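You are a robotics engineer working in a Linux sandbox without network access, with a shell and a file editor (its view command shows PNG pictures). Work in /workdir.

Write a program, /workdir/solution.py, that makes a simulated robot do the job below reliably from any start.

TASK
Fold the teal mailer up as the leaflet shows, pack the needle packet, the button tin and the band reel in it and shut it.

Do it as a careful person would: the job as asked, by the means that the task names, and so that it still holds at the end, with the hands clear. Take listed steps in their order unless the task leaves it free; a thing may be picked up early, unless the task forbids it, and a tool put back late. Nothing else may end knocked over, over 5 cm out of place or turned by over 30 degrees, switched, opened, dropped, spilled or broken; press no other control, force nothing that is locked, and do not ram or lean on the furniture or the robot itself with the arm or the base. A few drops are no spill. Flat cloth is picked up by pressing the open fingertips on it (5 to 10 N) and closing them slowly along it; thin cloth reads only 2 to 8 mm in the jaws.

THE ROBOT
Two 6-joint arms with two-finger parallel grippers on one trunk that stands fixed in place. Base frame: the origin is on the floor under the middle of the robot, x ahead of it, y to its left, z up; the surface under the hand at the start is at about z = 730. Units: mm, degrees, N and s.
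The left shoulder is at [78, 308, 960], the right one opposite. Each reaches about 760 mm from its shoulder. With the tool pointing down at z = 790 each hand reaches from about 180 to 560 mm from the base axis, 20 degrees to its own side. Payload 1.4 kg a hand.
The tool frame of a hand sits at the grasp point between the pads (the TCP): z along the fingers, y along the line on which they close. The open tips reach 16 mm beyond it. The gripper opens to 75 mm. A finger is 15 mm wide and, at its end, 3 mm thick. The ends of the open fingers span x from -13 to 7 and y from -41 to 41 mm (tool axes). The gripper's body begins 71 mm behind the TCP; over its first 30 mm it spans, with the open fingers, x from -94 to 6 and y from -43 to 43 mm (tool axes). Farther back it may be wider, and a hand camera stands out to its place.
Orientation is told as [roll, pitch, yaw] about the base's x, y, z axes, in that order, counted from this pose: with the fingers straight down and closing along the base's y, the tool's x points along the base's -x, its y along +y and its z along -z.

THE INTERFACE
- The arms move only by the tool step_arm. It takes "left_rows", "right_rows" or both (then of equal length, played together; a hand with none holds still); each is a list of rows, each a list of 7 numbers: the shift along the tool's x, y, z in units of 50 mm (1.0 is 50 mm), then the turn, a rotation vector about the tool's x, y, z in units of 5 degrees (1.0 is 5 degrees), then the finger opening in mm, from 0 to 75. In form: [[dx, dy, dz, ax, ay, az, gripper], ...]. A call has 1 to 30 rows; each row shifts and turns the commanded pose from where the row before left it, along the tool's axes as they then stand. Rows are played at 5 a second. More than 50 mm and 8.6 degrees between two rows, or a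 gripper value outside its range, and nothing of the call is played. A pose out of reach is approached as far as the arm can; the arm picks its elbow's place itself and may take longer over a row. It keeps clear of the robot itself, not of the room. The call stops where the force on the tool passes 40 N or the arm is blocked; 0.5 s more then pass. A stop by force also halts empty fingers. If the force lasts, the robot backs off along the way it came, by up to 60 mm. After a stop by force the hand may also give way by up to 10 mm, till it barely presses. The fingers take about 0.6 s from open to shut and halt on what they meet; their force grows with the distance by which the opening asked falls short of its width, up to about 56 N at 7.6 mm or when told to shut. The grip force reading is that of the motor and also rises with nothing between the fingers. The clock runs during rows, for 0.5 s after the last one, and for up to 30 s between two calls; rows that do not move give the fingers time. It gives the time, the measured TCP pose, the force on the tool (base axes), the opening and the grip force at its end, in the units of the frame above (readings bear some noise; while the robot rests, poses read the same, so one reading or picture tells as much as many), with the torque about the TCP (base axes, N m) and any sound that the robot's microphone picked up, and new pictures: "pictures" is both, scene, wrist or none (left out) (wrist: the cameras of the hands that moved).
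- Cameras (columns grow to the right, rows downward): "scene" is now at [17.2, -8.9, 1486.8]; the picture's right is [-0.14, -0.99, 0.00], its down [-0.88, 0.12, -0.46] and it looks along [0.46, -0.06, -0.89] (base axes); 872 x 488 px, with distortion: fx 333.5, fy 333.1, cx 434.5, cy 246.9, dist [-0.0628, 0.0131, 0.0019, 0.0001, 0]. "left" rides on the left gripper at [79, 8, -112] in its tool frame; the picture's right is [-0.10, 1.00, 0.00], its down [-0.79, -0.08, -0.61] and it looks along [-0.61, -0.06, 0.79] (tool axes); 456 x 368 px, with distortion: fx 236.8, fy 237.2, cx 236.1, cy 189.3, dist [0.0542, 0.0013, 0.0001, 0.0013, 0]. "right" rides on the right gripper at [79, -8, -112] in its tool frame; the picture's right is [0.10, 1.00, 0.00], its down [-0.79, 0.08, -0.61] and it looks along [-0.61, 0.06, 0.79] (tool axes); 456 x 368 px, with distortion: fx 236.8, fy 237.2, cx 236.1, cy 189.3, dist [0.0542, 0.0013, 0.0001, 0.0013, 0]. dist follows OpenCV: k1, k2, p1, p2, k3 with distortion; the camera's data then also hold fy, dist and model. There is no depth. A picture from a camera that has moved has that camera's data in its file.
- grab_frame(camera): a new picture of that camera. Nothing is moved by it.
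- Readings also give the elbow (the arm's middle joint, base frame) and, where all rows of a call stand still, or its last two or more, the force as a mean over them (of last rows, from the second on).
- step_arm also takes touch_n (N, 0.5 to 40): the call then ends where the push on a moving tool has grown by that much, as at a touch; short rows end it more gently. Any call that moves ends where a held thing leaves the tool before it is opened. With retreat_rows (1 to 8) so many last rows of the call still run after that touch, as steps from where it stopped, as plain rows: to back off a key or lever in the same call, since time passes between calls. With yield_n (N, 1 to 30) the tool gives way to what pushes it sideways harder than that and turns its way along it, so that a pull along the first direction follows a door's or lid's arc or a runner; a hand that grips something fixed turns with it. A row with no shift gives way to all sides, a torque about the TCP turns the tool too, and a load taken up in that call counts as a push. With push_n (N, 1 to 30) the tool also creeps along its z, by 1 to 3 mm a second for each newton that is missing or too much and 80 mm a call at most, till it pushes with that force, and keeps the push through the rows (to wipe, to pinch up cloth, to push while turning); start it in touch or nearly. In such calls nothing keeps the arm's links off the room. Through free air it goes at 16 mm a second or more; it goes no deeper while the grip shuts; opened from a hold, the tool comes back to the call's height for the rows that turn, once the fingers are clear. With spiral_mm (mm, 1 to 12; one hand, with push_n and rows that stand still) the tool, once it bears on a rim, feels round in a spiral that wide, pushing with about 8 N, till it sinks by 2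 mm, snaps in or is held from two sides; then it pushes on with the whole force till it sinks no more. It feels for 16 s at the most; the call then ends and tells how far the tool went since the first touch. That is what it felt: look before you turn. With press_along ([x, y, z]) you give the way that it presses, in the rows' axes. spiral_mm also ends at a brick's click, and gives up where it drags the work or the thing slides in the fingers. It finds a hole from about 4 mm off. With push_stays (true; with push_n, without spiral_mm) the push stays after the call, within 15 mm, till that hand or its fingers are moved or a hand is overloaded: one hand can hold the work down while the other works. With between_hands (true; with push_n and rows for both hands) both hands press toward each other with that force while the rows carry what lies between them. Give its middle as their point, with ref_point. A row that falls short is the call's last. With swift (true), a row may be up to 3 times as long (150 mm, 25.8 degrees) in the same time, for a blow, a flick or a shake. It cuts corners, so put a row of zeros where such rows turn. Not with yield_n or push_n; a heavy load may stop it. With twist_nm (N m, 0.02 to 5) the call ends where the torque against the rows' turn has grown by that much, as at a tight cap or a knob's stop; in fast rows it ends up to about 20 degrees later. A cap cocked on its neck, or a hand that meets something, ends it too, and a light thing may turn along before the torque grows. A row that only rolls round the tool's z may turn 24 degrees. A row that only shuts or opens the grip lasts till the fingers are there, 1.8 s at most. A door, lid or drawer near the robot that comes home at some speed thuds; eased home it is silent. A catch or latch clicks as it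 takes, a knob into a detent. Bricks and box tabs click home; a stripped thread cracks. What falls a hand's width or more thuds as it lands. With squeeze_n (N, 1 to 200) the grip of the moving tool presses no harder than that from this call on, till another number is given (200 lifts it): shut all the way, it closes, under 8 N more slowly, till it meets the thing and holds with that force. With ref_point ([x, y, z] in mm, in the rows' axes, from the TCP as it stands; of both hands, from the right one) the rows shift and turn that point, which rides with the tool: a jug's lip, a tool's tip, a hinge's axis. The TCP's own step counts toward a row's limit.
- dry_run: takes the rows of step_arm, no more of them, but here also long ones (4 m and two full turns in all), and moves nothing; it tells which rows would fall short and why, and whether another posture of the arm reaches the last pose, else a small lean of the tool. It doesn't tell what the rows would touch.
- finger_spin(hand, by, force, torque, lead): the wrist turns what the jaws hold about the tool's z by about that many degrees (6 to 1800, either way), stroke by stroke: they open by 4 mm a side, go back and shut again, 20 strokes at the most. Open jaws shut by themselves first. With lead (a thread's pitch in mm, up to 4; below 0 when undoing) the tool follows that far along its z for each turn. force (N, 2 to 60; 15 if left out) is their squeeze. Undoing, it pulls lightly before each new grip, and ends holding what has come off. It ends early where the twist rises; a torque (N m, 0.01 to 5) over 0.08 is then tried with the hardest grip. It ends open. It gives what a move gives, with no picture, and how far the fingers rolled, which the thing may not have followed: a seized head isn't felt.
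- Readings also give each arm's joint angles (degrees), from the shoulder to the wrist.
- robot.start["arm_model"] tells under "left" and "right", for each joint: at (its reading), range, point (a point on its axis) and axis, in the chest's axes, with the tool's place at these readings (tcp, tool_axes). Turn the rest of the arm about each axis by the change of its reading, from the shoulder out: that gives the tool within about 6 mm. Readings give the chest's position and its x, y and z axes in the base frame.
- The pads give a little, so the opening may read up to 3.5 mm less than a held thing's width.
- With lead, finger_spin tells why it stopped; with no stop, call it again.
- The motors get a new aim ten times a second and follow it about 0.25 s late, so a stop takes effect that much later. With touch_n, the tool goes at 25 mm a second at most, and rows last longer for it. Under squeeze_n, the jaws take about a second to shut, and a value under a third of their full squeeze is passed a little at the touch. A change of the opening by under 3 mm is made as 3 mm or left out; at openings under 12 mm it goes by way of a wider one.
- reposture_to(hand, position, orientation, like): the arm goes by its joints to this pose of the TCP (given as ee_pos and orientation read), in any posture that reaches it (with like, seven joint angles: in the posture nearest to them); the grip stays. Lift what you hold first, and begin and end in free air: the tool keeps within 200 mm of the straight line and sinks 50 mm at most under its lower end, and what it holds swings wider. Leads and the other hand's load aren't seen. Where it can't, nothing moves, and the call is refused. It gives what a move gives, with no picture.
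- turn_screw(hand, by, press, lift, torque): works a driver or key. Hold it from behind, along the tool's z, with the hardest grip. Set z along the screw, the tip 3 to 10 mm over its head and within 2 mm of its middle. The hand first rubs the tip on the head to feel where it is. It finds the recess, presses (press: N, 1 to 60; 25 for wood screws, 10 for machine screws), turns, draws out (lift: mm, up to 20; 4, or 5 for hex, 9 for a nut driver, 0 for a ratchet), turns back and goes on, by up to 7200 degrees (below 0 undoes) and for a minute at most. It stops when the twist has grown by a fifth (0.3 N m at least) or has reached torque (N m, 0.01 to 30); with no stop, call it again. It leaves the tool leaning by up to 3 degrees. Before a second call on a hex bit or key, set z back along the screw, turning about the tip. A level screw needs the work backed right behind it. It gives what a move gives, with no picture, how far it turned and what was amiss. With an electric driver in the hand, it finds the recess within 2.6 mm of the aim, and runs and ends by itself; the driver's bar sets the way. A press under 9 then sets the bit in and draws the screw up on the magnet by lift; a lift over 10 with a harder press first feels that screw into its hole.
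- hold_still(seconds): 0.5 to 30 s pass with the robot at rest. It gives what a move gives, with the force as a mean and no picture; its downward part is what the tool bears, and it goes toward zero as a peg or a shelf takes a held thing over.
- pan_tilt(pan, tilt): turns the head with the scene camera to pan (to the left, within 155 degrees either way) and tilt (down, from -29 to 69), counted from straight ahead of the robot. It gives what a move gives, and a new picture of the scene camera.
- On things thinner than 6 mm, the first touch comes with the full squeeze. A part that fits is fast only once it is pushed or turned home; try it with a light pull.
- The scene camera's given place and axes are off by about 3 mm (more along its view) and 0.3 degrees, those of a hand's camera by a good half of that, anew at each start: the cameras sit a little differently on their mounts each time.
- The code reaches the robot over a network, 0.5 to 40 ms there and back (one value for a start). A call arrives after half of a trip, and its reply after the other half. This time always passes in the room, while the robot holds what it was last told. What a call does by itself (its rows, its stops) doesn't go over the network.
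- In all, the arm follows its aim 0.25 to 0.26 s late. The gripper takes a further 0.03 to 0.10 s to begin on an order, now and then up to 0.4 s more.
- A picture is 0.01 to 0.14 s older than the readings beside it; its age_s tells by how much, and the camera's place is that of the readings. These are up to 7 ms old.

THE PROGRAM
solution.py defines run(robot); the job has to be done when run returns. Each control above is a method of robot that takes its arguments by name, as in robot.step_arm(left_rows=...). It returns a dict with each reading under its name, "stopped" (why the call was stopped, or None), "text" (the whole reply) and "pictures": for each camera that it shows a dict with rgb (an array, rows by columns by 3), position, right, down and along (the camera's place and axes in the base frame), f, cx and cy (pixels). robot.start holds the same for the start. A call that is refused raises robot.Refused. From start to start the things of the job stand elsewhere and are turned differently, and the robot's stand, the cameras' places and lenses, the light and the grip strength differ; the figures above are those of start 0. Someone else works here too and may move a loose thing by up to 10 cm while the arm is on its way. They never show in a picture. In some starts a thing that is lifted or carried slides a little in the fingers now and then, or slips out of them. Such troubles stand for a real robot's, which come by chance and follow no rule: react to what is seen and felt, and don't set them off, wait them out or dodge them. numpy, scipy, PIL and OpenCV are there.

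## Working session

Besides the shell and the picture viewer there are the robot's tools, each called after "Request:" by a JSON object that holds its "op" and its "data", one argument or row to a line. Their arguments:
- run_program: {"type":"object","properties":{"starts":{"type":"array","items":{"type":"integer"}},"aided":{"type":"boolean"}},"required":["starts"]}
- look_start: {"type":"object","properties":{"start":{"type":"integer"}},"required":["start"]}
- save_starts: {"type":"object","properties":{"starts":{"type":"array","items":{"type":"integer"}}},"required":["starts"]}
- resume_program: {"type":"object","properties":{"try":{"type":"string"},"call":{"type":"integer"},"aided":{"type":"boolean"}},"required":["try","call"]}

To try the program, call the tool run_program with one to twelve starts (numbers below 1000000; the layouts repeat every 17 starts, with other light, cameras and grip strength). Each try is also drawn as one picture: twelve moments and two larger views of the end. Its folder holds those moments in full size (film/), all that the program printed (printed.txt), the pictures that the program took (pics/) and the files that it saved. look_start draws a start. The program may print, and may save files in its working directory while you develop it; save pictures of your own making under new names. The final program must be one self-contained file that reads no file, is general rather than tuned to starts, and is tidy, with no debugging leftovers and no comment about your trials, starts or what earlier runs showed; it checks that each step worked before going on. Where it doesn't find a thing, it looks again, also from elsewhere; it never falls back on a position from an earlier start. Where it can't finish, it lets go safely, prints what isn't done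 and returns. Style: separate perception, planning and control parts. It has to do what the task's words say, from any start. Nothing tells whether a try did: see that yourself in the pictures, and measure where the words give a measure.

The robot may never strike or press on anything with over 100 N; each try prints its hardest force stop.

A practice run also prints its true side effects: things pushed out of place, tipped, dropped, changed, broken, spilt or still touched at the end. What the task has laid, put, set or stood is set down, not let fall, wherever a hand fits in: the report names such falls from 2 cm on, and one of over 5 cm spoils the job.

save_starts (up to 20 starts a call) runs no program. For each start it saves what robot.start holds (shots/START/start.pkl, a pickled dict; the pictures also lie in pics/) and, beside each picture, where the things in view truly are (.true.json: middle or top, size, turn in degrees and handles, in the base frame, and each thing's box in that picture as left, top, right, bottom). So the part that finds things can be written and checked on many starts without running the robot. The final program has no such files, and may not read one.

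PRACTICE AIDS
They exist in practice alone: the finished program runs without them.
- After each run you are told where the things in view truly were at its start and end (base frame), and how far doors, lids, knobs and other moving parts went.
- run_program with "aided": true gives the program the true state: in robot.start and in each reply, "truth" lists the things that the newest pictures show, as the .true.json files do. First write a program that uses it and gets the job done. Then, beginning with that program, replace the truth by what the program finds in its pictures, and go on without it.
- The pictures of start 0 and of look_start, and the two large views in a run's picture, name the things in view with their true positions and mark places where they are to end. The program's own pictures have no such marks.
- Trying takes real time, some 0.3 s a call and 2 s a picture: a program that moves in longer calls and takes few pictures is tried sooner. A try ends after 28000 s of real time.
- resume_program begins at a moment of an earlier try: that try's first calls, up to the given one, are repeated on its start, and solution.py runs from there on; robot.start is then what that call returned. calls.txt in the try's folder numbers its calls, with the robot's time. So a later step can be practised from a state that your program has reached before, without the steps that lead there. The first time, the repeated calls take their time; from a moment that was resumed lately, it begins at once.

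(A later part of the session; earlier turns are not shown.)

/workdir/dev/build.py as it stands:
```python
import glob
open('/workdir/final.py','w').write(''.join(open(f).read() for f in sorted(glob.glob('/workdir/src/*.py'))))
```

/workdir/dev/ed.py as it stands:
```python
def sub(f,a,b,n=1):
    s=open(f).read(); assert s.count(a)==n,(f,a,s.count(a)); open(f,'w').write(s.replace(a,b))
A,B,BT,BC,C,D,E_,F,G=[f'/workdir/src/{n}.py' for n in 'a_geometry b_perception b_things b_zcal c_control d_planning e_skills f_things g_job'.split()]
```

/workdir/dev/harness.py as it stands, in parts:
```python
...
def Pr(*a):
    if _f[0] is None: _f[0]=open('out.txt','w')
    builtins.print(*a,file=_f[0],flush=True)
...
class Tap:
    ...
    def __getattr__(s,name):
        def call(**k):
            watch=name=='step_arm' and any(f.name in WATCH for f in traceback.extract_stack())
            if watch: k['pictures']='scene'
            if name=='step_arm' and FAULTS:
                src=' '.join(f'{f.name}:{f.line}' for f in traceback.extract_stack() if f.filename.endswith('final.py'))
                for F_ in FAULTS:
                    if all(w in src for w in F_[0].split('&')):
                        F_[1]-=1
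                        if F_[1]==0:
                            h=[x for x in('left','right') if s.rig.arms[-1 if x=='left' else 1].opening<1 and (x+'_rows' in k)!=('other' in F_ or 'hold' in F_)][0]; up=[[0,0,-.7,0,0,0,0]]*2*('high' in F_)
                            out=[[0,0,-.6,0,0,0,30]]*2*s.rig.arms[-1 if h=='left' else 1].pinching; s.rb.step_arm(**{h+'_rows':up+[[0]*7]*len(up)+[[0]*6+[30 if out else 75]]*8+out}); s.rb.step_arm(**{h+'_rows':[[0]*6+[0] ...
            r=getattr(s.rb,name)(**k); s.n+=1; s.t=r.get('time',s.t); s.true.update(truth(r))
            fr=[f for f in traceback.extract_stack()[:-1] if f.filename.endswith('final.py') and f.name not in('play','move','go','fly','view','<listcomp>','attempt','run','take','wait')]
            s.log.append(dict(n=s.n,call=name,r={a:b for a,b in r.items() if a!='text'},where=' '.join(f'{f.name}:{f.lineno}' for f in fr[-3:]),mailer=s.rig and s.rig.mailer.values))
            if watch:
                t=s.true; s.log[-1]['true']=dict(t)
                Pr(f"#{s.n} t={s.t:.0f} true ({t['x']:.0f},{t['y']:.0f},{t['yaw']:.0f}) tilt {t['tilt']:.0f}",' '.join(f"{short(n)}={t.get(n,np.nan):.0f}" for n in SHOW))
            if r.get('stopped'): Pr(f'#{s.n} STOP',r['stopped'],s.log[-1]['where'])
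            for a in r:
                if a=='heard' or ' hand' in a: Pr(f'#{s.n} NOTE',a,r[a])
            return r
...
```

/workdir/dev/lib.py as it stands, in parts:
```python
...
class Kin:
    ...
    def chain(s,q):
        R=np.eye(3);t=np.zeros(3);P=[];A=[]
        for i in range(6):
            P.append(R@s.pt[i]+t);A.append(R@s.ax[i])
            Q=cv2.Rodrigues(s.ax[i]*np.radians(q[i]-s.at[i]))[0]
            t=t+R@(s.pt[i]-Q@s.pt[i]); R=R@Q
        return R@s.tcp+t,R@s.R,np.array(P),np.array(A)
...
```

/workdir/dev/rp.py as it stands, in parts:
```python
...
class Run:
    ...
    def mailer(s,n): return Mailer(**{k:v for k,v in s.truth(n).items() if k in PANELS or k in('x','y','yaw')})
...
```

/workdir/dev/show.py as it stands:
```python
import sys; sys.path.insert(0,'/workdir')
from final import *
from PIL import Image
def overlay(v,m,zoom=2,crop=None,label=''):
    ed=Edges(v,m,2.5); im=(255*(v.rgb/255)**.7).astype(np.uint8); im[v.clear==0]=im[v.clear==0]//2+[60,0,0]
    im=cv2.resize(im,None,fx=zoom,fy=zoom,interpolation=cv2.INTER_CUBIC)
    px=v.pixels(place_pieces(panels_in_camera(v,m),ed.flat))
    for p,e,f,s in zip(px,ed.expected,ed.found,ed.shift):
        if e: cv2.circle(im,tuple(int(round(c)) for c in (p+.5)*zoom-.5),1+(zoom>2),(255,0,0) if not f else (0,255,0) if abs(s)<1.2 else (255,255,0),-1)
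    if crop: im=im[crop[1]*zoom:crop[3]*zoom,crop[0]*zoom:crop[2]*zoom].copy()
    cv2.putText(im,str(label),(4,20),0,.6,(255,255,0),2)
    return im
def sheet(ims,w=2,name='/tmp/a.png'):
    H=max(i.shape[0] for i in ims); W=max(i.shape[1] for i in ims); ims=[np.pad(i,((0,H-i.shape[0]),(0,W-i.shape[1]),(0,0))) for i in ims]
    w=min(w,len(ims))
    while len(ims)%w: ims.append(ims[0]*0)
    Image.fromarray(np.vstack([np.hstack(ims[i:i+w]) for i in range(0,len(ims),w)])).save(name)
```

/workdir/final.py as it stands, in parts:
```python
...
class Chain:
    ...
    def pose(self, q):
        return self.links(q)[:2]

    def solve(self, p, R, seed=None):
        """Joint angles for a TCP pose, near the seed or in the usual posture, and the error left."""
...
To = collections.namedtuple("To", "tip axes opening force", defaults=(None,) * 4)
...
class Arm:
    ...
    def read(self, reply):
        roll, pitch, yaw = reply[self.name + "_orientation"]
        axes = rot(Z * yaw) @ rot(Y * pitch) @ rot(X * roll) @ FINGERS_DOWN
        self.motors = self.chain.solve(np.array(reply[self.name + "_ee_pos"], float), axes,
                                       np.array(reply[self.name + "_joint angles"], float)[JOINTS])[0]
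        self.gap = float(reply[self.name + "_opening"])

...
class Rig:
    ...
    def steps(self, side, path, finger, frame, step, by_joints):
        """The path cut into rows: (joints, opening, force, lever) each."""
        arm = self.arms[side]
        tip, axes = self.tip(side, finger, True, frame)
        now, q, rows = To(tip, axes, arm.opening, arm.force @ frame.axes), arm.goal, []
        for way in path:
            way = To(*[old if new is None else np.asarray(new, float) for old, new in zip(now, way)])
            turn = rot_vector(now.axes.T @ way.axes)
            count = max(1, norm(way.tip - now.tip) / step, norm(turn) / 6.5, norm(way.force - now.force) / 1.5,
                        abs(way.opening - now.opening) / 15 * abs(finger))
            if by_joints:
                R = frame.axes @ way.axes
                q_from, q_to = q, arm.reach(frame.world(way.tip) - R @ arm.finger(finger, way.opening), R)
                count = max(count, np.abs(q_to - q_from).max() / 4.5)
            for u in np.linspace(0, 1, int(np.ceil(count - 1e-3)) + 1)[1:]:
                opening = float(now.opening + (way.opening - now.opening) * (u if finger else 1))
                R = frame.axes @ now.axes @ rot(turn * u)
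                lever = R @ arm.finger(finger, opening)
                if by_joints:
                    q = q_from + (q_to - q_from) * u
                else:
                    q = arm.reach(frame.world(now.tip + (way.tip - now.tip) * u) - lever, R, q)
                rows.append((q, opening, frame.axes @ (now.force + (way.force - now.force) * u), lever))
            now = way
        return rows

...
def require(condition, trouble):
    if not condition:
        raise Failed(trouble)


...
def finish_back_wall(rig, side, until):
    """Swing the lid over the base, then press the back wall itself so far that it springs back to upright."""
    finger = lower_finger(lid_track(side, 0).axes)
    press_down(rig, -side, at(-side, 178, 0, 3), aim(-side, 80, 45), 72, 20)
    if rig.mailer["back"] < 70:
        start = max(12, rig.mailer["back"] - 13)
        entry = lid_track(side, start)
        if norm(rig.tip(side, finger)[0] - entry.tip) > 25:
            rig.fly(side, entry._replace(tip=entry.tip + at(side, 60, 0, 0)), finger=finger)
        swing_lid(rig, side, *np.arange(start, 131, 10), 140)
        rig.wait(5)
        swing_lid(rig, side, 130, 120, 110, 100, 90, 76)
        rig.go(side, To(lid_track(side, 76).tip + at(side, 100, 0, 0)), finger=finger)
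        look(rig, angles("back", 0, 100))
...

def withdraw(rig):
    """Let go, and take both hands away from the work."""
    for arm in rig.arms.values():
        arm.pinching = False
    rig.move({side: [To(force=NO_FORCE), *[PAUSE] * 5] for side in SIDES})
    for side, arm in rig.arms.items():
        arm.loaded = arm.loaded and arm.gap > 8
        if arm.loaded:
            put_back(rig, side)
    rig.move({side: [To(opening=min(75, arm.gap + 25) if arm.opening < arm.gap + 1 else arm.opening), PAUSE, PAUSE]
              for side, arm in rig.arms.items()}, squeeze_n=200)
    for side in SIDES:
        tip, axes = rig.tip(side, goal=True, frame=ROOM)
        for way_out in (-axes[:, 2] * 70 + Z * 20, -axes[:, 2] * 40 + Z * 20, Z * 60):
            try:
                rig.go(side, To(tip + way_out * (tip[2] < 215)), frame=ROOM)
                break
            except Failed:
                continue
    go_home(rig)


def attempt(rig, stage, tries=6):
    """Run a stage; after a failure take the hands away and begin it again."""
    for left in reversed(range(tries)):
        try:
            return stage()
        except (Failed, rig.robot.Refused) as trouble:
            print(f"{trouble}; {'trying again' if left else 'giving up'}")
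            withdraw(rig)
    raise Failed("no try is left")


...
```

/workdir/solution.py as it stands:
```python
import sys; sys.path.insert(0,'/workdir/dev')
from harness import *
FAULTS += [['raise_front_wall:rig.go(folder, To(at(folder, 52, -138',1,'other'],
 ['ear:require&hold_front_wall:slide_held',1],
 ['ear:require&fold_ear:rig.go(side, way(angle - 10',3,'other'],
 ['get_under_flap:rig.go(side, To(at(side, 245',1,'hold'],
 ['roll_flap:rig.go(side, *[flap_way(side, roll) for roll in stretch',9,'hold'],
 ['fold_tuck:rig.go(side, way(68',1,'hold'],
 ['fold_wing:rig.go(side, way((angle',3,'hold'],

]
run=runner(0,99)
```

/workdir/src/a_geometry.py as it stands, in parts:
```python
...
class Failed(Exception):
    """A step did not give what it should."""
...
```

```bash
cd /workdir/dev && python3 - <<'E'
from ed import *
sub(G,"""    for arm in rig.arms.values():
        arm.pinching = False
""","""    for arm in rig.arms.values():
        arm.pinching, arm.adrift = False, True
""")
s=open('harness.py').read()
old="s.n+=2; Pr(f'#{s.n} FAULT',F_[0],h)\n"
new=old+"""                            A=s.rig.arms[-1 if h=='left' else 1]
                            if out:
                                dz=-60*A.chain.pose(A.motors)[1][:,2]
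                                for nm in('goal','command'):
                                    p_,R_=A.chain.pose(getattr(A,nm)); setattr(A,nm,A.chain.solve(p_+dz,R_,getattr(A,nm))[0])
"""
assert old in s
open('harness.py','w').write(s.replace(old,new))
E
cd /workdir && python3 dev/build.py && grep -n "==" runs/085_start22[67]/out.txt runs/085_start231/out.txt | cut -c1-150; grep -n ">>>" runs/085_start227/out.txt runs/085_start231/out.txt | cut -c1-150 | head -20; cat dev/mk.sh
```

```text
runs/085_start226/out.txt:1:== 0 find the mailer and calibrate the arms from #0 t=0
runs/085_start226/out.txt:2:== 1 put the blank in place from #45 t=107
runs/085_start226/out.txt:8:== 2 fold the back wall up from #112 t=250
runs/085_start226/out.txt:16:== 3 fold the front wall up from #157 t=349
runs/085_start226/out.txt:34:== 4 fold the left front ear in from #239 t=494
runs/085_start226/out.txt:56:    snap(i); Pr(f'== {i} {name} from #{tap.n} t={tap.t:.0f}'); F.attempt(job.rig,stage,*([tries] if tries else [])); snap
runs/085_start227/out.txt:1:== 0 find the mailer and calibrate the arms from #0 t=0
runs/085_start227/out.txt:2:== 1 put the blank in place from #46 t=100
runs/085_start227/out.txt:12:== 2 fold the back wall up from #114 t=252
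runs/085_start227/out.txt:20:== 3 fold the front wall up from #159 t=352
runs/085_start227/out.txt:37:== 4 fold the left front ear in from #241 t=498
runs/085_start227/out.txt:59:    snap(i); Pr(f'== {i} {name} from #{tap.n} t={tap.t:.0f}'); F.attempt(job.rig,stage,*([tries] if tries else [])); snap
runs/085_start231/out.txt:1:== 0 find the mailer and calibrate the arms from #0 t=0
runs/085_start231/out.txt:3:== 1 put the blank in place from #95 t=210
runs/085_start231/out.txt:21:== 2 fold the back wall up from #198 t=422
runs/085_start231/out.txt:29:== 3 fold the front wall up from #243 t=521
runs/085_start231/out.txt:46:== 4 fold the left front ear in from #322 t=665
runs/085_start231/out.txt:68:    snap(i); Pr(f'== {i} {name} from #{tap.n} t={tap.t:.0f}'); F.attempt(job.rig,stage,*([tries] if tries else [])); snap
runs/085_start227/out.txt:25:#173 >>> the card slipped out of the right hand; trying again
runs/085_start227/out.txt:28:#181 >>> the right hand fell short; trying again
runs/085_start227/out.txt:41:#252 >>> the card slipped out of the right hand; trying again
runs/085_start227/out.txt:44:#265 >>> the right hand did not get hold of the card; trying again
runs/085_start227/out.txt:47:#278 >>> the right hand did not get hold of the card; trying again
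runs/085_start227/out.txt:50:#291 >>> the right hand did not get hold of the card; trying again
runs/085_start227/out.txt:53:#304 >>> the right hand did not get hold of the card; trying again
runs/085_start227/out.txt:56:#317 >>> the right hand did not get hold of the card; giving up
runs/085_start231/out.txt:2:#46 >>> too few pictures show the blank well; trying again
runs/085_start231/out.txt:34:#257 >>> the card slipped out of the right hand; trying again
runs/085_start231/out.txt:37:#265 >>> the right hand fell short; trying again
runs/085_start231/out.txt:50:#333 >>> the card slipped out of the right hand; trying again
runs/085_start231/out.txt:53:#346 >>> the right hand did not get hold of the card; trying again
runs/085_start231/out.txt:56:#359 >>> the right hand did not get hold of the card; trying again
runs/085_start231/out.txt:59:#372 >>> the right hand did not get hold of the card; trying again
runs/085_start231/out.txt:62:#385 >>> the right hand did not get hold of the card; trying again
runs/085_start231/out.txt:65:#398 >>> the right hand did not get hold of the card; giving up
#!/bin/bash
# mk.sh first last [prev] [tries] [watched functions]
cd /workdir; python3 dev/build.py
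cat > solution.py <<F
import sys; sys.path.insert(0,'/workdir/dev')
from harness import *
WATCH.update('$5'.split())
run=runner($1,$2,prev=${3:-None},tries=${4:-None})
F
python3 -c "import solution" && echo built
```

Request:
{"op": "run_program", "data": {
  "starts": [226,227,231],
  "aided": true
}}

```text
start 226: the program ran to its end; ended at 1558 s after 822 calls; force stops 0; side effects: none; picture: runs/086_start226/film.png
truly, at the start (base frame, mm): teal mailer middle [407.0, 6.0, 731.0], turned -65.0 degrees; needle packet middle [602.0, -167.0, 738.0], turned 145.0 degrees; teal mailer inside top [410.0, 8.0, 733.0], turned -65.0 degrees; button tin middle [417.0, 273.0, 738.0], turned 78.0 degrees; band reel middle [289.0, -284.0, 738.0], turned -112.0 degrees; teal mailer right front ear middle [378.0, -132.0, 731.0], turned to -0.0 degrees (shut 90.0, open 0.0); teal mailer right wall top middle [473.0, -139.0, 731.0], turned to 0.0 degrees (shut 90.0, open 0.0); teal mailer right inner wall middle [488.0, -170.0, 731.0], turned to 0.0 degrees (shut 90.0, open 0.0); teal mailer right outer wall middle [459.0, -107.0, 731.0], turned to -0.0 degrees (shut 90.0, open 0.0); teal mailer left front ear middle [283.0, 75.0, 731.0], turned to -0.0 degrees (shut 90.0, open 0.0); teal mailer front wall middle [329.0, -29.0, 731.0], turned to 0.0 degrees (shut 90.0, open 0.0); teal mailer left outer wall middle [354.0, 120.0, 731.0], turned to -0.0 degrees (shut 90.0, open 0.0); teal mailer left wall top middle [340.0, 152.0, 731.0], turned to 0.0 degrees (shut 90.0, open 0.0); teal mailer left inner wall middle [325.0, 183.0, 731.0], turned to 0.0 degrees (shut 90.0, open 0.0); teal mailer right back ear middle [530.0, -62.0, 731.0], turned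 to 0.0 degrees (shut 90.0, open 0.0); teal mailer left back ear middle [435.0, 145.0, 731.0], turned to 0.0 degrees (shut 90.0, open 0.0)
truly, at the end (base frame, mm): frame riser middle [315.0, 516.0, 737.0], turned 90.0 degrees; wing nut middle [385.0, 516.0, 739.0], turned 16.0 degrees; frame riser middle [315.0, 574.0, 737.0], turned 90.0 degrees; wing nut middle [385.0, 574.0, 739.0], turned 4.0 degrees; frame riser middle [315.0, 632.0, 737.0], turned 90.0 degrees; wing nut middle [385.0, 632.0, 739.0], turned -8.0 degrees; heddle block middle [475.0, 615.0, 751.0], turned -84.0 degrees; teal mailer right wall top middle [362.0, -90.0, 795.0], turned to 80.7 degrees (shut 90.0, open 0.0); teal mailer left wall top middle [369.0, 90.0, 795.0], turned to 80.8 degrees (shut 90.0, open 0.0); teal mailer right outer wall middle [362.0, -93.0, 763.0], turned to 89.6 degrees (shut 90.0, open 0.0); teal mailer left outer wall middle [369.0, 94.0, 763.0], turned to 89.6 degrees (shut 90.0, open 0.0); teal mailer right inner wall middle [362.0, -86.0, 765.0], turned to 98.6 degrees (shut 90.0, open 0.0); teal mailer left inner wall middle [368.0, 87.0, 765.0], turned to 98.5 degrees (shut 90.0, open 0.0); teal mailer right lid wing middle [363.0, -82.0, 769.0], turned to 89.9 degrees (shut 90.0, open 0.0); wound shuttle middle [560.0, 605.0, 739.0], turned -93.0 degrees; heddle block middle [475.0, 680.0, 751.0], turned -96.0 degrees
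truly, parts that move: teal mailer right front ear turns from 90 (shut) to 0 (open) degrees: -0 at the start, -28.3 to 144.3 on the way, 89.5 at the end; teal mailer right wall top turns from 90 (shut) to 0 (open) degrees: 0 at the start, -0.7 to 97.1 on the way, 80.7 at the end; teal mailer right inner wall turns from 90 (shut) to 0 (open) degrees: 0 at the start, 0 to 108.4 on the way, 98.6 at the end; teal mailer right outer wall turns from 90 (shut) to 0 (open) degrees: -0 at the start, -0.1 to 90.4 on the way, 89.6 at the end; teal mailer left front ear turns from 90 (shut) to 0 (open) degrees: -0 at the start, -28.3 to 152.4 on the way, 89.5 at the end; teal mailer front wall turns from 90 (shut) to 0 (open) degrees: 0 at the start, 0 to 149.3 on the way, 89.2 at the end; teal mailer left outer wall turns from 90 (shut) to 0 (open) degrees: -0 at the start, -2.5 to 90.4 on the way, 89.6 at the end; teal mailer left wall top turns from 90 (shut) to 0 (open) degrees: 0 at the start, -0.8 to 98.1 on the way, 80.8 at the end
the back wall did not come up; trying again
the card slipped out of the left hand; trying again
the card slipped out of the right hand; trying again
the card slipped out of the right hand; trying again
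the card slipped out of the left hand; trying again

start 227: the program ran to its end; ended at 1599 s after 838 calls; force stops 1, the hardest at 40 N; side effects: none; picture: runs/086_start227/film.png
truly, at the start (base frame, mm): teal mailer middle [444.0, -151.0, 731.0], turned -117.0 degrees; needle packet middle [560.0, -476.0, 738.0], turned -171.0 degrees; teal mailer inside top [447.0, -152.0, 733.0], turned -117.0 degrees; button tin middle [403.0, 163.0, 738.0], turned 164.0 degrees; band reel middle [397.0, -454.0, 738.0], turned -138.0 degrees; teal mailer left front ear middle [420.0, -11.0, 731.0], turned to -0.0 degrees (shut 90.0, open 0.0); teal mailer front wall middle [368.0, -112.0, 731.0], turned to 0.0 degrees (shut 90.0, open 0.0); teal mailer right inner wall middle [356.0, -324.0, 731.0], turned to 0.0 degrees (shut 90.0, open 0.0); teal mailer right front ear middle [317.0, -214.0, 731.0], turned to -0.0 degrees (shut 90.0, open 0.0); teal mailer left outer wall middle [500.0, -39.0, 731.0], turned to -0.0 degrees (shut 90.0, open 0.0); teal mailer right wall top middle [371.0, -293.0, 731.0], turned to 0.0 degrees (shut 90.0, open 0.0); teal mailer left wall top middle [516.0, -8.0, 731.0], turned to 0.0 degrees (shut 90.0, open 0.0); teal mailer right outer wall middle [387.0, -262.0, 731.0], turned to -0.0 degrees (shut 90.0, open 0.0); teal mailer left inner wall middle [532.0, 22.0, 731.0], turned to 0.0 degrees (shut 90.0, open 0.0); teal mailer right back ear middle [467.0, -290.0, 731.0], turned to 0.0 degrees (shut 90.0, open 0.0); teal mailer left back ear middle [570.0, -87.0, 731.0], turned to 0.0 degrees (shut 90.0, open 0.0)
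truly, at the end (base frame, mm): frame riser middle [365.0, 416.0, 737.0], turned 90.0 degrees; frame riser middle [365.0, 474.0, 737.0], turned 90.0 degrees; wing nut middle [435.0, 416.0, 739.0], turned 16.0 degrees; wing nut middle [435.0, 474.0, 739.0], turned 4.0 degrees; frame riser middle [365.0, 532.0, 737.0], turned 90.0 degrees; wing nut middle [435.0, 532.0, 739.0], turned -8.0 degrees; heddle block middle [525.0, 515.0, 751.0], turned -84.0 degrees; heddle block middle [525.0, 580.0, 751.0], turned -96.0 degrees; teal mailer right wall top middle [371.0, -98.0, 795.0], turned to 80.7 degrees (shut 90.0, open 0.0); teal mailer left wall top middle [373.0, 83.0, 795.0], turned to 80.5 degrees (shut 90.0, open 0.0); teal mailer right outer wall middle [370.0, -101.0, 763.0], turned to 89.6 degrees (shut 90.0, open 0.0); wound shuttle middle [610.0, 505.0, 739.0], turned -93.0 degrees; teal mailer right inner wall middle [371.0, -94.0, 765.0], turned to 98.5 degrees (shut 90.0, open 0.0); teal mailer left outer wall middle [373.0, 86.0, 763.0], turned to 89.6 degrees (shut 90.0, open 0.0); teal mailer left inner wall middle [373.0, 79.0, 765.0], turned to 98.7 degrees (shut 90.0, open 0.0); teal mailer lid middle [372.0, -7.0, 792.0], turned to 91.5 degrees (shut 90.0, open 0.0)
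truly, parts that move: teal mailer left front ear turns from 90 (shut) to 0 (open) degrees: -0 at the start, -24.7 to 153.6 on the way, 89.5 at the end; teal mailer front wall turns from 90 (shut) to 0 (open) degrees: 0 at the start, -0.2 to 147.8 on the way, 89.4 at the end; teal mailer right inner wall turns from 90 (shut) to 0 (open) degrees: 0 at the start, 0 to 110.6 on the way, 98.5 at the end; teal mailer right front ear turns from 90 (shut) to 0 (open) degrees: -0 at the start, -24.7 to 144.4 on the way, 89.5 at the end; teal mailer left outer wall turns from 90 (shut) to 0 (open) degrees: -0 at the start, -0.5 to 90.4 on the way, 89.6 at the end; teal mailer right wall top turns from 90 (shut) to 0 (open) degrees: 0 at the start, -0.8 to 97.8 on the way, 80.7 at the end; teal mailer left wall top turns from 90 (shut) to 0 (open) degrees: 0 at the start, -0.8 to 98 on the way, 80.5 at the end; teal mailer right outer wall turns from 90 (shut) to 0 (open) degrees: -0 at the start, -3.2 to 90.4 on the way, 89.6 at the end
the card slipped out of the right hand; trying again
the card slipped out of the right hand; trying again
the card slipped out of the right hand; trying again
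stopped in row 5 (right hand): the force on the tool passed its limit at 40 N (the readings are from after the stop); the commanded pose is now the measured one; trying again
the card slipped out of the left hand; trying again

start 231: the program ran to its end; ended at 455 s after 213 calls; force stops 0; side effects: none; picture: runs/086_start231/film.png
truly, at the start (base frame, mm): teal mailer middle [476.0, 118.0, 731.0], turned 164.0 degrees; needle packet middle [458.0, -315.0, 738.0], turned 7.0 degrees; teal mailer inside top [474.0, 114.0, 733.0], turned 164.0 degrees; button tin middle [353.0, 334.0, 738.0], turned -50.0 degrees; band reel middle [359.0, -248.0, 738.0], turned 102.0 degrees; teal mailer tuck flap middle [408.0, -123.0, 731.0], turned to -0.0 degrees (shut 90.0, open 0.0); teal mailer lid middle [430.0, -45.0, 731.0], turned to -0.0 degrees (shut 90.0, open 0.0); teal mailer right lid wing middle [328.0, -17.0, 731.0], turned to 0.0 degrees (shut 90.0, open 0.0); teal mailer left lid wing middle [531.0, -74.0, 731.0], turned to 0.0 degrees (shut 90.0, open 0.0); teal mailer right inner wall middle [289.0, 170.0, 731.0], turned to -0.0 degrees (shut 90.0, open 0.0); teal mailer right wall top middle [322.0, 161.0, 731.0], turned to -0.0 degrees (shut 90.0, open 0.0); teal mailer right outer wall middle [355.0, 152.0, 731.0], turned to -0.0 degrees (shut 90.0, open 0.0); teal mailer back wall middle [452.0, 35.0, 731.0], turned to -0.0 degrees (shut 90.0, open 0.0); teal mailer right back ear middle [343.0, 68.0, 731.0], turned to 0.0 degrees (shut 90.0, open 0.0); teal mailer right front ear middle [389.0, 229.0, 731.0], turned to -0.0 degrees (shut 90.0, open 0.0); teal mailer left back ear middle [562.0, 6.0, 731.0], turned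 to 0.0 degrees (shut 90.0, open 0.0)
truly, at the end (base frame, mm): teal mailer middle [422.0, -1.0, 732.0], turned -91.0 degrees; needle packet middle [555.0, -318.0, 738.0], turned -1.0 degrees; teal mailer inside top [426.0, -1.0, 733.0], turned -91.0 degrees; band reel middle [314.0, -319.0, 738.0], turned 88.0 degrees; teal mailer front wall middle [336.0, 1.0, 732.0], turned to 0.9 degrees (shut 90.0, open 0.0); teal mailer left front ear middle [339.0, 114.0, 732.0], turned to 0.9 degrees (shut 90.0, open 0.0); teal mailer left outer wall middle [423.0, 124.0, 732.0], turned to 0.0 degrees (shut 90.0, open 0.0); teal mailer tuck flap middle [520.0, -2.0, 922.0], turned to -0.7 degrees (shut 90.0, open 0.0); teal mailer right lid wing middle [501.0, -107.0, 844.0], turned to 0.2 degrees (shut 90.0, open 0.0); teal mailer left wall top middle [424.0, 159.0, 732.0], turned to -0.4 degrees (shut 90.0, open 0.0); teal mailer back wall middle [483.0, -2.0, 762.0], turned to 76.5 degrees (shut 90.0, open 0.0); teal mailer left back ear middle [486.0, 112.0, 760.0], turned to -4.4 degrees (shut 90.0, open 0.0); teal mailer left inner wall middle [424.0, 193.0, 732.0], turned to 0.5 degrees (shut 90.0, open 0.0); teal mailer lid middle [502.0, -2.0, 844.0], turned to 0.6 degrees (shut 90.0, open 0.0); teal mailer right front ear middle [336.0, -113.0, 732.0], turned to 0.1 degrees (shut 90.0, open 0.0); teal mailer left lid wing middle [504.0, 103.0, 844.0], turned to 0.2 degrees (shut 90.0, open 0.0)
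truly, parts that move: teal mailer tuck flap turns from 90 (shut) to 0 (open) degrees: -0 at the start, -1.7 to 0.1 on the way, -0.7 at the end; teal mailer lid turns from 90 (shut) to 0 (open) degrees: -0 at the start, -0.6 to 9 on the way, 0.6 at the end; teal mailer right lid wing turns from 90 (shut) to 0 (open) degrees: 0 at the start, 0 to 0.2 on the way, 0.2 at the end; teal mailer left lid wing turns from 90 (shut) to 0 (open) degrees: 0 at the start, 0 to 0.2 on the way, 0.2 at the end; teal mailer right inner wall turns from 90 (shut) to 0 (open) degrees: -0 at the start, -0 to -0 on the way, -0 at the end; teal mailer right wall top turns from 90 (shut) to 0 (open) degrees: -0 at the start, -0 to -0 on the way, -0 at the end; teal mailer right outer wall turns from 90 (shut) to 0 (open) degrees: -0 at the start, -0 to 0.3 on the way, 0.3 at the end; teal mailer back wall turns from 90 (shut) to 0 (open) degrees: -0 at the start, -0.1 to 144 on the way, 76.5 at the end
the card slipped out of the right hand; trying again
```

```bash
cd /workdir && for s in 226 227; do echo "--- $s"; grep -E "==|>>>|FAULT|STOP|NOTE|after 30" runs/086_start$s/out.txt | cut -c1-170; done; echo; tail -28 runs/086_start231/out.txt | cut -c1-200
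```

```text
--- 226
== 0 find the mailer and calibrate the arms from #0 t=0
== 1 put the blank in place from #45 t=107
== 2 fold the back wall up from #112 t=251
#138 >>> the back wall did not come up; trying again
== 3 fold the front wall up from #190 t=423
#203 FAULT raise_front_wall:rig.go(folder, To(at(folder, 52, -138 left
#204 >>> the card slipped out of the left hand; trying again
== 4 fold the left front ear in from #263 t=552
#273 FAULT ear:require&hold_front_wall:slide_held right
#274 >>> the card slipped out of the right hand; trying again
#299 FAULT ear:require&fold_ear:rig.go(side, way(angle - 10 right
== 5 fold the right front ear in from #340 t=691
== 6 fold the left back ear in from #369 t=744
== 7 fold the right back ear in from #407 t=809
== 8 roll the left side wall over from #435 t=860
#450 FAULT get_under_flap:rig.go(side, To(at(side, 245 right
#451 >>> the card slipped out of the right hand; trying again
#483 STOP stopped in row 10 (left hand): the held thing left the tool; the commanded pose is now the measured one <lambda>:2190 roll_flap:1713 latch_flap:1725
#483 NOTE stopped in row 10 (left hand) the held thing left the tool; the commanded pose is now the measured one
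#485 NOTE heard click, click
== 9 roll the right side wall over from #495 t=962
#516 FAULT roll_flap:rig.go(side, *[flap_way(side, roll) for roll in stretch left
#522 STOP stopped in row 12 (right hand): the held thing left the tool; the commanded pose is now the measured one <lambda>:2190 roll_flap:1713 latch_flap:1725
#522 NOTE stopped in row 12 (right hand) the held thing left the tool; the commanded pose is now the measured one
#529 NOTE heard click, click
== 10 pack the needle packet, the button tin and the band reel from #540 t=1043
== 11 fold the tuck flap from #604 t=1158
#632 FAULT fold_tuck:rig.go(side, way(68 left
#633 >>> the card slipped out of the left hand; trying again
== 12 fold the left wing from #678 t=1271
#693 FAULT fold_wing:rig.go(side, way((angle right
== 13 fold the right wing from #742 t=1387
== 14 shut the lid from #778 t=1444
after 30 s B=91 F=89 L=91 T=88 lw=94 rw=90
== end #822 t=1558
--- 227
== 0 find the mailer and calibrate the arms from #0 t=0
== 1 put the blank in place from #46 t=100
== 2 fold the back wall up from #114 t=252
== 3 fold the front wall up from #159 t=353
#172 FAULT raise_front_wall:rig.go(folder, To(at(folder, 52, -138 right
#173 >>> the card slipped out of the right hand; trying again
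== 4 fold the left front ear in from #231 t=481
#241 FAULT ear:require&hold_front_wall:slide_held right
#242 >>> the card slipped out of the right hand; trying again
#267 FAULT ear:require&fold_ear:rig.go(side, way(angle - 10 right
== 5 fold the right front ear in from #307 t=620
== 6 fold the left back ear in from #336 t=672
== 7 fold the right back ear in from #374 t=738
== 8 roll the left side wall over from #402 t=788
#417 FAULT get_under_flap:rig.go(side, To(at(side, 245 right
#418 >>> the card slipped out of the right hand; trying again
#450 STOP stopped in row 12 (left hand): the held thing left the tool; the commanded pose is now the measured one <lambda>:2190 roll_flap:1713 latch_flap:1725
#450 NOTE stopped in row 12 (left hand) the held thing left the tool; the commanded pose is now the measured one
#455 NOTE heard click, click
== 9 roll the right side wall over from #465 t=898
#496 FAULT roll_flap:rig.go(side, *[flap_way(side, roll) for roll in stretch left
#510 STOP stopped in row 5 (right hand): the force on the tool passed its limit at 40 N (the readings are from after the stop); the commanded pose is now the measured one
#510 NOTE stopped in row 5 (right hand) the force on the tool passed its limit at 40 N (the readings are from after the stop); the commanded pose is now the measured one
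#510 >>> stopped in row 5 (right hand): the force on the tool passed its limit at 40 N (the readings are from after the stop); the commanded pose is now the measured one;
#550 NOTE heard click, click
== 10 pack the needle packet, the button tin and the band reel from #557 t=1057
== 11 fold the tuck flap from #611 t=1155
#629 FAULT fold_tuck:rig.go(side, way(68 left
#630 >>> the card slipped out of the left hand; trying again
== 12 fold the left wing from #675 t=1254
#690 FAULT fold_wing:rig.go(side, way((angle right
== 13 fold the right wing from #738 t=1368
== 14 shut the lid from #767 t=1418
after 30 s B=91 F=89 L=92 T=88 lw=92 rw=89
== end #838 t=1599

#105 drag (352,10,234) d(1,1,0) 
#109 place_blank (345,6,236) d(0,1,0) 
#111 drag (345,6,236) d(0,1,0) 
#115 place_blank (342,4,238) d(0,1,-0) 
#117 drag (343,4,238) d(1,1,-0) 
#123 place_blank (341,2,238) d(1,1,0) 
== 2 fold the back wall up from #154 t=324
#155 back_wall (341,2,238) d(1,1,0) B=0/-0 lbe=-0/0 rbe=0/0
#158 approach (341,2,238) d(1,1,0) B=0/-0
#162 work_under_edge (341,1,238) d(1,0,0) 
#169 start_back_wall (341,2,238) d(1,1,0) B=14/9
#174 approach (341,1,238) d(1,0,0) B=16/16
#180 finish_back_wall (341,2,238) d(1,1,0) B=77/76
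#199 finish_back_wall (337,3,237) d(1,0,0) B=85/84 lbe=-0/-4 rbe=-4/-4
== 3 fold the front wall up from #199 t=426
#200 front_wall (337,3,237) d(1,0,0) F=4/0 B=84/84 lfe=-2/1 rfe=-2/0
#203 approach (336,5,236) d(1,1,0) B=84/84
#208 raise_front_wall (437,-1,270) d(-0,-0,-0) B=79/78
#212 FAULT raise_front_wall:rig.go(folder, To(at(folder, 52, -138 right
#213 >>> the card slipped out of the right hand; trying again
eps(side, path, (fingers or {}).get(side, 0), frame or self.mailer, step, by_joints)
                  ~~~~~~~~~~^^^^^^^^^^^^^^^^^^^^^^^^^^^^^^^^^^^^^^^^^^^^^^^^^^^^^^^^^^^^^^^^^^^^^^^^^^^^^^^^^
  File "/workdir/final.py", line 970, in steps
    q = arm.reach(frame.world(now.tip + (way.tip - now.tip) * u) - lever, R, q)
  File "/workdir/final.py", line 863, in reach
    raise Failed(f"the {self.name} hand cannot reach {np.round(p)}")
final.Failed: the right hand cannot reach [ 514. -131.  975.]
```

```bash
cd /workdir && sed -n 8,24p runs/086_start226/out.txt | cut -c1-170; python3 dev/rp.py 086_start226 127 140 | cut -c1-200; echo; python3 dev/rp.py 086_start227 494 511 | cut -c1-200; sed -n '/== 9/,/== 10/p' runs/086_start227/out.txt | cut -c1-170
```

```text
== 2 fold the back wall up from #112 t=251
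#113 back_wall (340,8,-62) d(1,1,-0) B=0/-0 lbe=1/0 rbe=-1/0
#116 approach (340,8,-62) d(1,1,-0) B=0/-0
#120 work_under_edge (340,8,-62) d(1,1,-0) 
#127 start_back_wall (341,8,-62) d(1,1,-0) B=10/7
#132 approach (341,7,-62) d(1,0,-0) B=1/0
#138 finish_back_wall (340,8,-62) d(0,1,1) B=0/-0
#138 >>> the back wall did not come up; trying again
#146 back_wall (340,7,-62) d(1,0,1) B=0/-0 lbe=-0/0 rbe=-1/0
#149 approach (340,7,-62) d(1,0,1) B=0/-0
#153 work_under_edge (340,7,-62) d(1,0,1) 
#160 start_back_wall (341,7,-63) d(1,0,0) B=12/8
#165 approach (341,7,-63) d(1,0,0) B=16/16
#171 finish_back_wall (341,8,-63) d(1,1,0) B=76/75
#190 finish_back_wall (340,7,-62) d(2,-0,1) B=89/89 lbe=-23/-20 rbe=-20/-18
== 3 fold the front wall up from #190 t=423
#191 front_wall (339,7,-62) d(1,-0,1) F=2/0 B=89/89 lfe=-3/0 rfe=-0/1
127 look:1305  scene
128 swing_lid:1396 l [-59.9 225.1  37.3] e[ 0.9 -1.  -1.3] F[-0.7  0.   0.8] o71
129 lift_off:1351 r [10.6  3.4 34.2] e[ 0.8 -1.4 -0.7] F[-0.2  0.3 -0.5] o70
130 start_back_wall:1429 r [171.9  -0.9  49.2] e[-0.1 -0.9 -0.8] F[ 0.2 -0.5  0.9] o70
131 approach:1337 r [178.9  -1.1  52.2] e[ 0.9 -1.1 -0.8] F[-0.1 -0.   0.3] o70
132 look:1305  scene
133 press_down:1347 r [178.8  -0.5   4. ] e[ 0.8 -0.5 -1. ] F[ -0.5   0.  -21. ] o70
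134 swing_lid:1396 l [-56.1 -74.1 109.9] e[-1.   0.9 -2.4] F[ 0.2 -0.1 -0.7] o59
135 finish_back_wall:1461 
136 swing_lid:1396 l [-54.7  99.8 169.7] e[ 0.3 -0.  -1.8] F[-0.3  0.   0. ] o62
137 finish_back_wall:1463 l [-155.   101.4  169.5] e[ 0.   1.6 -2. ] F[ 0.  -0.1  0.1] o62
138 look:1305  scene
139 withdraw:2261 l [-151.1   76.2  188.2] e[-0.4  1.3 -2.5] F[ 0.  -0.2  0.2] o62 | r [178.7  -1.2   6.4] e[ 0.6 -1.3  1.4] F[-0.6  0.3 -1.8] o70
140 withdraw:2266 l [-151.6   74.8  188.7] e[-0.9 -0.  -1.9] F[0.1 0.  0.3] o75 | r [178.7  -1.3   6.4] e[ 0.5 -1.3  1.4] F[-0.6  0.3 -1.7] o70

494 roll_flap:1712 r [77.2 -7.  82.9] e[-2.4 -2.   0.8] F[-2.8  0.6 -4.8] o20
497 roll_flap:1712 r [ 96.4 -28.9  40.9] e[ 25.4 -23.9 -26.6] F[ 0.  -0.7  1.2] o30
498 roll_flap:1712 r [ 92.8 -20.9  44.3] e[ 26.  -15.9 -16.4] F[-0.2  0.3 -0.4] o33
499 roll_flap:1712 r [ 80.9 -10.7  43.7] e[18.4 -5.7 -5. ] F[-0.5  0.2  0.8] o38
500 roll_flap:1712 r [66.7  2.8 42.8] e[1.7 7.8 8.9] F[-1.1  0.7 -0.9] o34
501 latch_flap:1722 r [79.3 -1.7 18. ] e[2.8 3.4 3.1] F[-0.7  0.1 -1. ] o34
502 latch_flap:1725 r [90.8 -5.5 36.3] e[ 0.7 -0.4 -1.6] F[ 0.1 -0.3  0.9] o8
503 latch_flap:1726 r [107.4 -31.9   3.4] e[ 17.4 -26.9 -18.5] F[-0.1  0.4 -2.8] o8
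504 latch_flap:1727 r [109.9 -32.1   2.9] e[ 19.9 -27.1  -0.5] F[ -2.6   8.5 -12.6] o8
505 latch_flap:1725 r [90.4 -4.5 38.7] e[0.3 0.6 0.8] F[-0.   0.1  0.1] o10
506 latch_flap:1726 r [105.5 -30.2   3.3] e[ 15.5 -25.1 -18.6] F[ 0.1  0.1 -2.2] o10
507 latch_flap:1727 r [108.2 -30.2   3.1] e[ 18.1 -25.1  -0.1] F[ -2.5   8.4 -12.1] o10
508 latch_flap:1725 r [88.8 -5.  39.2] e[-1.2  0.1  1.2] F[-0.3  1.  -2.3] o9
509 latch_flap:1726 r [ 99.6 -20.5  13. ] e[  9.5 -15.5  -9. ] F[ 0.1  0.4 -5.7] o9
510 latch_flap:1727 
511 withdraw:2261 l [-118.    26.1  119. ] e[ 0.  -0.1  0.1] F[ 0.1  0.  -0.1] o2 | r [102.1 -20.3   3.2] e[-0.1 -0.   0. ] F[ 0.  0. -0.] o9
== 9 roll the right side wall over from #465 t=898
#469 inspect (377,-8,-91) d(1,-1,-0) F=90/88 B=91/90 ro=3/1 rt=-0/1 ri=-0/1
#471 approach (377,-8,-91) d(1,-1,-0) 
#476 hold_front_wall (390,-1,-90) d(3,-1,-0) B=92/90
#481 approach (390,-2,-90) d(3,-2,-0) B=91/90
#485 hold_lid (390,-2,-90) d(3,-1,-0) B=90/90
#491 get_under_flap (388,-1,-90) d(3,-2,0) B=90/90 ro=19/15
#496 FAULT roll_flap:rig.go(side, *[flap_way(side, roll) for roll in stretch left
#510 STOP stopped in row 5 (right hand): the force on the tool passed its limit at 40 N (the readings are from after the stop); the commanded pose is now the measured one
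#510 NOTE stopped in row 5 (right hand) the force on the tool passed its limit at 40 N (the readings are from after the stop); the commanded pose is now the measured one
#510 >>> stopped in row 5 (right hand): the force on the tool passed its limit at 40 N (the readings are from after the stop); the commanded pose is now the measured one;
#521 inspect (349,82,-91) d(1,-3,0) F=91/90 B=87/88 ro=55/55 rt=4/17 ri=5/1
#523 approach (351,82,-91) d(3,-3,-0) rt=4/17
#528 hold_front_wall (390,2,-90) d(2,-2,-1) B=88/88 rt=4/17
#533 approach (390,3,-90) d(2,-1,0) B=88/88 rt=4/17
#537 hold_lid (390,2,-89) d(3,-1,-0) B=90/89 rt=4/17
#550 NOTE heard click, click
#557 inspect (381,1,-90) d(2,-1,0) F=92/90 B=90/90 rbe=82/90 ro=89/90 rt=64/80 ri=96/99
== 10 pack the needle packet, the button tin and the band reel from #557 t=1057
```

```bash
cd /workdir/dev && python3 - <<'E'
from ed import *
sub(C,"""                if by_joints:
                    q = q_from + (q_to - q_from) * u
                else:
""","""                if by_joints:
                    q = q_from + (q_to - q_from) * u
                elif moves:
""")
sub(C,"""        for way in path:
            way = To(*[old""","""        for way in path:
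            moves = way.tip is not None or way.axes is not None or (finger and way.opening is not None)
            way = To(*[old""")
sub(E_,"""    if rig.mailer["back"] < 70:
        start = max(12""","""    require(rig.mailer["back"] > 8, "the lid slipped off the finger")
    if rig.mailer["back"] < 70:
        start = max(12""")
sub(G,"""def withdraw(rig):
    \"\"\"Let go, and take both hands away from the work.\"\"\"
""","""def get_clear(rig):
    \"\"\"Let go, and take both hands away from the work.\"\"\"
""")
sub(G,"""def attempt(rig, stage, tries=6):""","""def withdraw(rig, tries=4):
    \"\"\"Get clear, also if a hand catches on something on its way.\"\"\"
    for _ in range(tries):
        try:
            return get_clear(rig)
        except (Failed, rig.robot.Refused) as trouble:
            print(f"{trouble} while the hands went clear")
    raise Failed("the hands cannot get clear")


def attempt(rig, stage, tries=6):""")
E
cd /workdir && python3 dev/build.py && python3 dev/stub2.py 0 14 8 3 2>&1 | tail -5; cat src/a_geometry.py
```

```text
take_by_tuck:1496 approach:1338 l:left wing=4@10/22s3
<lambda>:2184 fold_ear:1636 l:leaflet=-17@6/7s8 r:leaflet=-17@6/7s8
<lambda>:2184 fold_ear:1638 l:leaflet=-10@0/2s8 r:leaflet=-10@0/2s8
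fold_till:2174 fold_tuck:1766 r:joint=2@1/2s8
fold_till:2174 fold_tuck:1769 r:joint=4@0/9s8
"""Fold the teal mailer, pack the three things into it and shut it.

Parts: geometry (card and arm models), perception (model fits to pictures, arm
calibration), control (soft-joint motion), planning (where things go), skills and the job.
Units are mm, degrees and N.  The mailer's frame has X along its front wall, Y toward
the lid and Z up from the table; a side is +1 (right) or -1 (left).
"""
import collections
import functools
import itertools
import re

import cv2
import numpy as np
from scipy.optimize import least_squares

# ----------------------------------------------------------------------------- geometry

TABLE = 730.0
X, Y, Z = np.eye(3)
NO_FORCE = np.zeros(3)
LEFT, HEAD, RIGHT = -1, 0, 1
SIDES = (LEFT, RIGHT)
NAME = {LEFT: "left", HEAD: "scene", RIGHT: "right"}


class Failed(Exception):
    """A step did not give what it should."""


def rot(vector):
    """Rotation matrix of a rotation vector in degrees."""
    return cv2.Rodrigues(np.radians(np.asarray(vector, float)))[0]


def rot_vector(matrix):
    """Rotation vector in degrees of a rotation matrix."""
    sine = np.array([matrix[2, 1] - matrix[1, 2], matrix[0, 2] - matrix[2, 0], matrix[1, 0] - matrix[0, 1]]) / 2
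    if np.trace(matrix) > 2.99:
        return np.degrees(sine * (1 + sine @ sine / 6))
    return np.degrees(cv2.Rodrigues(np.ascontiguousarray(matrix))[0].ravel())


def norm(vector):
    return float(np.linalg.norm(vector))


def unit(vector):
    return np.asarray(vector, float) / norm(vector)


def wrap(angle, period=360.0):
    return (angle + period / 2) % period - period / 2


def at(side, x, y, z):
    """A point or vector given for the right side, mirrored for the left."""
    return np.array([side * x, y, z], float)


FINGERS_DOWN = np.diag([-1.0, 1.0, -1.0])


def aim(side, heading, tilt, roll=0.0, lean=0.0):
    """Tool axes in the mailer's frame, given for the right hand and mirrored for the left.

    The fingers are tilted from straight down toward the heading (0 is +Y, 90 is inward).
    """
    return (rot(Z * (side * heading + 90)) @ rot(-Y * tilt) @ rot(X * side * lean)
            @ FINGERS_DOWN @ rot(Z * side * roll))


def _panels():
    """name: (parent, a point of the crease, outward direction, convex outline) of the flat blank."""
    def both(half):
        return half + [(-x, y) for x, y in half[::-1]]

    panels = {
        "base": (None, (0, 0), (1, 0), both([(93, -54), (93, 54)])),
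        "front": ("base", (0, -54), (0, -1), both([(90, -116.7), (90, -54)])),
        "back": ("base", (0, 54), (0, 1), both([(90, 54), (90, 117)])),
        "lid": ("back", (0, 117), (0, 1), both([(82, 117), (82, 221.5)])),
        "tuck": ("lid", (0, 221.5), (0, 1),
                 both([(76.5, 221.5), (76.5, 255), (74, 265), (68, 272.5), (58, 276.5), (50, 277)])),
    }
    ear = [(90, 57.3), (135, 57.3), (139, 61), (139, 98.5), (113, 113), (90, 114.5)]
    right = {
        "front ear": ("front", 90, [(x, -y) for x, y in ear]),
        "back ear": ("back", 90, ear),
        "wing": ("lid", 82, [(82, 119.5), (95, 122.5), (105, 128.5), (120.5, 142.6), (134.7, 163), (134.7, 195.6),
                             (82, 214.2)]),
        "outer": ("base", 93, [(93, -54.5), (156, -54.5), (156, 54.5), (93, 54.5)]),
        "top": ("outer", 156, [(156, -50.5), (163, -50.5), (163, 50.5), (156, 50.5)]),
        "inner": ("top", 163, [(163, -50.5), (222.3, -47.5), (222.3, 47.5), (163, 50.5)]),
    }
    for side in SIDES:
        for name, (parent, crease, outline) in right.items():
            parent = part(side, parent) if parent in right else parent
            panels[part(side, name)] = (parent, (side * crease, 0), (side, 0), [(side * x, y) for x, y in outline])
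    return panels


def part(side, name):
    return f"{NAME[side]} {name}"


PANELS = _panels()
HALF_CARD = 1.5
THUMB_NOTCH = 11.0
TUCK_CREASE = PANELS["tuck"][1][1]


def panel_frames(folds):
    """name: (R, t) taking flat coordinates (height from mid-card) to the mailer's frame."""
    frames = {}
    for name, (parent, crease, outward, _) in PANELS.items():
        if parent is None:
            frames[name] = (np.eye(3), Z * HALF_CARD)
            continue
        turn = rot(np.array([outward[1], -outward[0], 0]) * folds.get(name, 0.0))
        crease = np.array([*crease, 0.0])
        R, t = frames[parent]
        frames[name] = (R @ turn, t + R @ (crease - turn @ crease))
    return frames


def on(folds, name, x, y, out=0.0):
    """Flat point (x, y) of a panel, `out` mm from mid-card toward the outside, in the mailer's frame."""
    R, t = panel_frames(folds)[name]
    return R @ [x, y, -out] + t


class Mailer:
    """What is believed of the mailer: its pose in the base frame and the angles of its creases."""

    POSE = ("x", "y", "z", "roll", "pitch", "yaw")

    def __init__(self, **values):
        self.values = {"x": 0.0, "y": 0.0, "z": TABLE, "roll": 0.0, "pitch": 0.0, "yaw": 0.0, **values}
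        v = self.values
        self.origin = np.array([v["x"], v["y"], v["z"]], float)
        self.yaw = v["yaw"]
        self.axes = rot(Z * v["yaw"]) @ rot([v["roll"], v["pitch"], 0.0])
        self.folds = {name: angle for name, angle in v.items() if name not in self.POSE}

    def __getitem__(self, name):
        return self.values.get(name, 0.0)

    def but(self, changes=None, **more):
        return Mailer(**{**self.values, **(changes or {}), **more})

    def world(self, points):
        return np.asarray(points, float) @ self.axes.T + self.origin

    def local(self, points):
        return (np.asarray(points, float) - self.origin) @ self.axes


ROOM = Mailer(yaw=-90.0)    # a frame on the table's plane under the robot: X to the right, Y ahead

JOINTS = [0, 1, 3, 4, 5, 6]
WRIST_CENTRE = np.array([-44.0, 0.0, -167.0])
TIP = 16.0
PLATFORM_EDGE, PLATFORM_TOP = 173.0, 853.0
FINGER_SPHERES = 16


class Chain:
    """Forward and inverse kinematics of one arm, from the robot's arm model."""

    def __init__(self, start, side):
        model = start["arm_model"][NAME[side]]
        chest = np.array(start["chest position"], float)
        self.side = side
        self.zero = np.array(model["at"], float)[JOINTS]
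        self.range = np.array(model["range"], float)[JOINTS]
        self.points = np.array(model["point"], float)[JOINTS] + chest
        self.axes = np.array([unit(axis) for axis in np.array(model["axis"], float)[JOINTS]])
        self.tcp = np.array(model["tcp"], float) + chest
        u, _, vt = np.linalg.svd(np.array(model["tool_axes"], float).T)
        self.tool = u @ vt

    def links(self, q):
        """TCP, tool axes, and a point and the axis of each joint."""
        R, t, points, axes = np.eye(3), np.zeros(3), [], []
        for point, axis, angle in zip(self.points, self.axes, q - self.zero):
            points.append(R @ point + t)
            axes.append(R @ axis)
            turn = rot(axis * angle)
            t = t + R @ (point - turn @ point)
            R = R @ turn
        return R @ self.tcp + t, R @ self.tool, np.array(points), np.array(axes)

    def pose(self, q):
        return self.links(q)[:2]

    def solve(self, p, R, seed=None):
        """Joint angles for a TCP pose, near the seed or in the usual posture, and the error left."""
        if seed is None:
            wrist = p + R @ WRIST_CENTRE - self.points[0]
            seed = [self.side * np.degrees(np.arctan2(wrist[1], wrist[0])), 30, 70, 30, 90, 0]
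        q = np.array(seed, float)
        for _ in range(60):
            p_now, R_now, points, axes = self.links(q)
            error = np.r_[p - p_now, 3 * rot_vector(R @ R_now.T)]
            if np.abs(error).max() < 0.02:
                break
            jacobian = np.vstack([np.radians(np.cross(axes, p_now - points)).T, 3 * axes.T])
            step = np.linalg.solve(jacobian.T @ jacobian + 1e-3 * np.eye(6), jacobian.T @ error)
            q += step * min(1.0, 20 / np.abs(step).max())
        return q, norm(error)

    def margin(self, q):
        """Degrees to the nearest joint limit."""
        return float(np.minimum(q - self.range[:, 0], self.range[:, 1] - q).min())

    def gravity(self, q):
        """Torque in N m that the arm's own weight puts on each joint."""
        _, R, points, axes = self.links(q)
        masses = [(1, 1.3, (points[1] + points[2]) / 2), (2, 1.0, (points[2] + points[3]) / 2),
                  (3, 0.45, points[3]), (4, 0.4, points[4]), (5, 0.75, points[5] + R[:, 2] * 50)]
        torque = np.zeros(6)
        for link, mass, centre in masses:
            arms, ax = centre - points[:link + 1], axes[:link + 1]
            torque[:link + 1] += 9.81e-3 * mass * (arms[:, 0] * ax[:, 1] - arms[:, 1] * ax[:, 0])
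        return torque

    def spheres(self, q, opening):
        """Centres and radii of spheres that roughly fill the arm; those of the fingers come first."""
        p, R, points, axes = self.links(q)
        finger = [(0, 12, 3), (-2, -4, 4), (-16, -6, 3), (-2, -25, 7), (-30, -25, 6), (-4, -52, 11),
                  (-45, -50, 11), (-86, -62, 11)]
        hand = [(x, f * (opening / 2 + r), z, r) for x, z, r in finger for f in (-1, 1)]
        hand += [(x, y, -80, 12) for x in (-80, -44, -6) for y in (-31, 31)]
        hand += [(-44, 0, z, 31) for z in (-95, -125, -155, -185)]
        hand += [(79, -8 * self.side, -112, 17), (50, 0, -112, 8), (20, 0, -112, 8)]
        hand = np.array(hand, float)
        wrist = p + R @ WRIST_CENTRE
        ahead = unit(points[4] - wrist)
        up = np.cross(axes[3], ahead)
        up *= np.sign(up @ (points[3] - wrist))
        arm = [(*(wrist + ahead * 45), 31), (*(wrist + ahead * 68), 31), (*(wrist + ahead * 50 + up * 40), 28)]
        arm += [(*(points[3] + axes[3] * a), 33) for a in (-15, 15)]
        arm += [(*(points[2] + (points[3] - points[2]) * u), 38) for u in (0.8, 0.6, 0.4, 0.2)]
        arm = np.array(arm)
        return np.vstack([hand[:, :3] @ R.T + p, arm[:, :3]]), np.r_[hand[:, 3], arm[:, 3]]
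```

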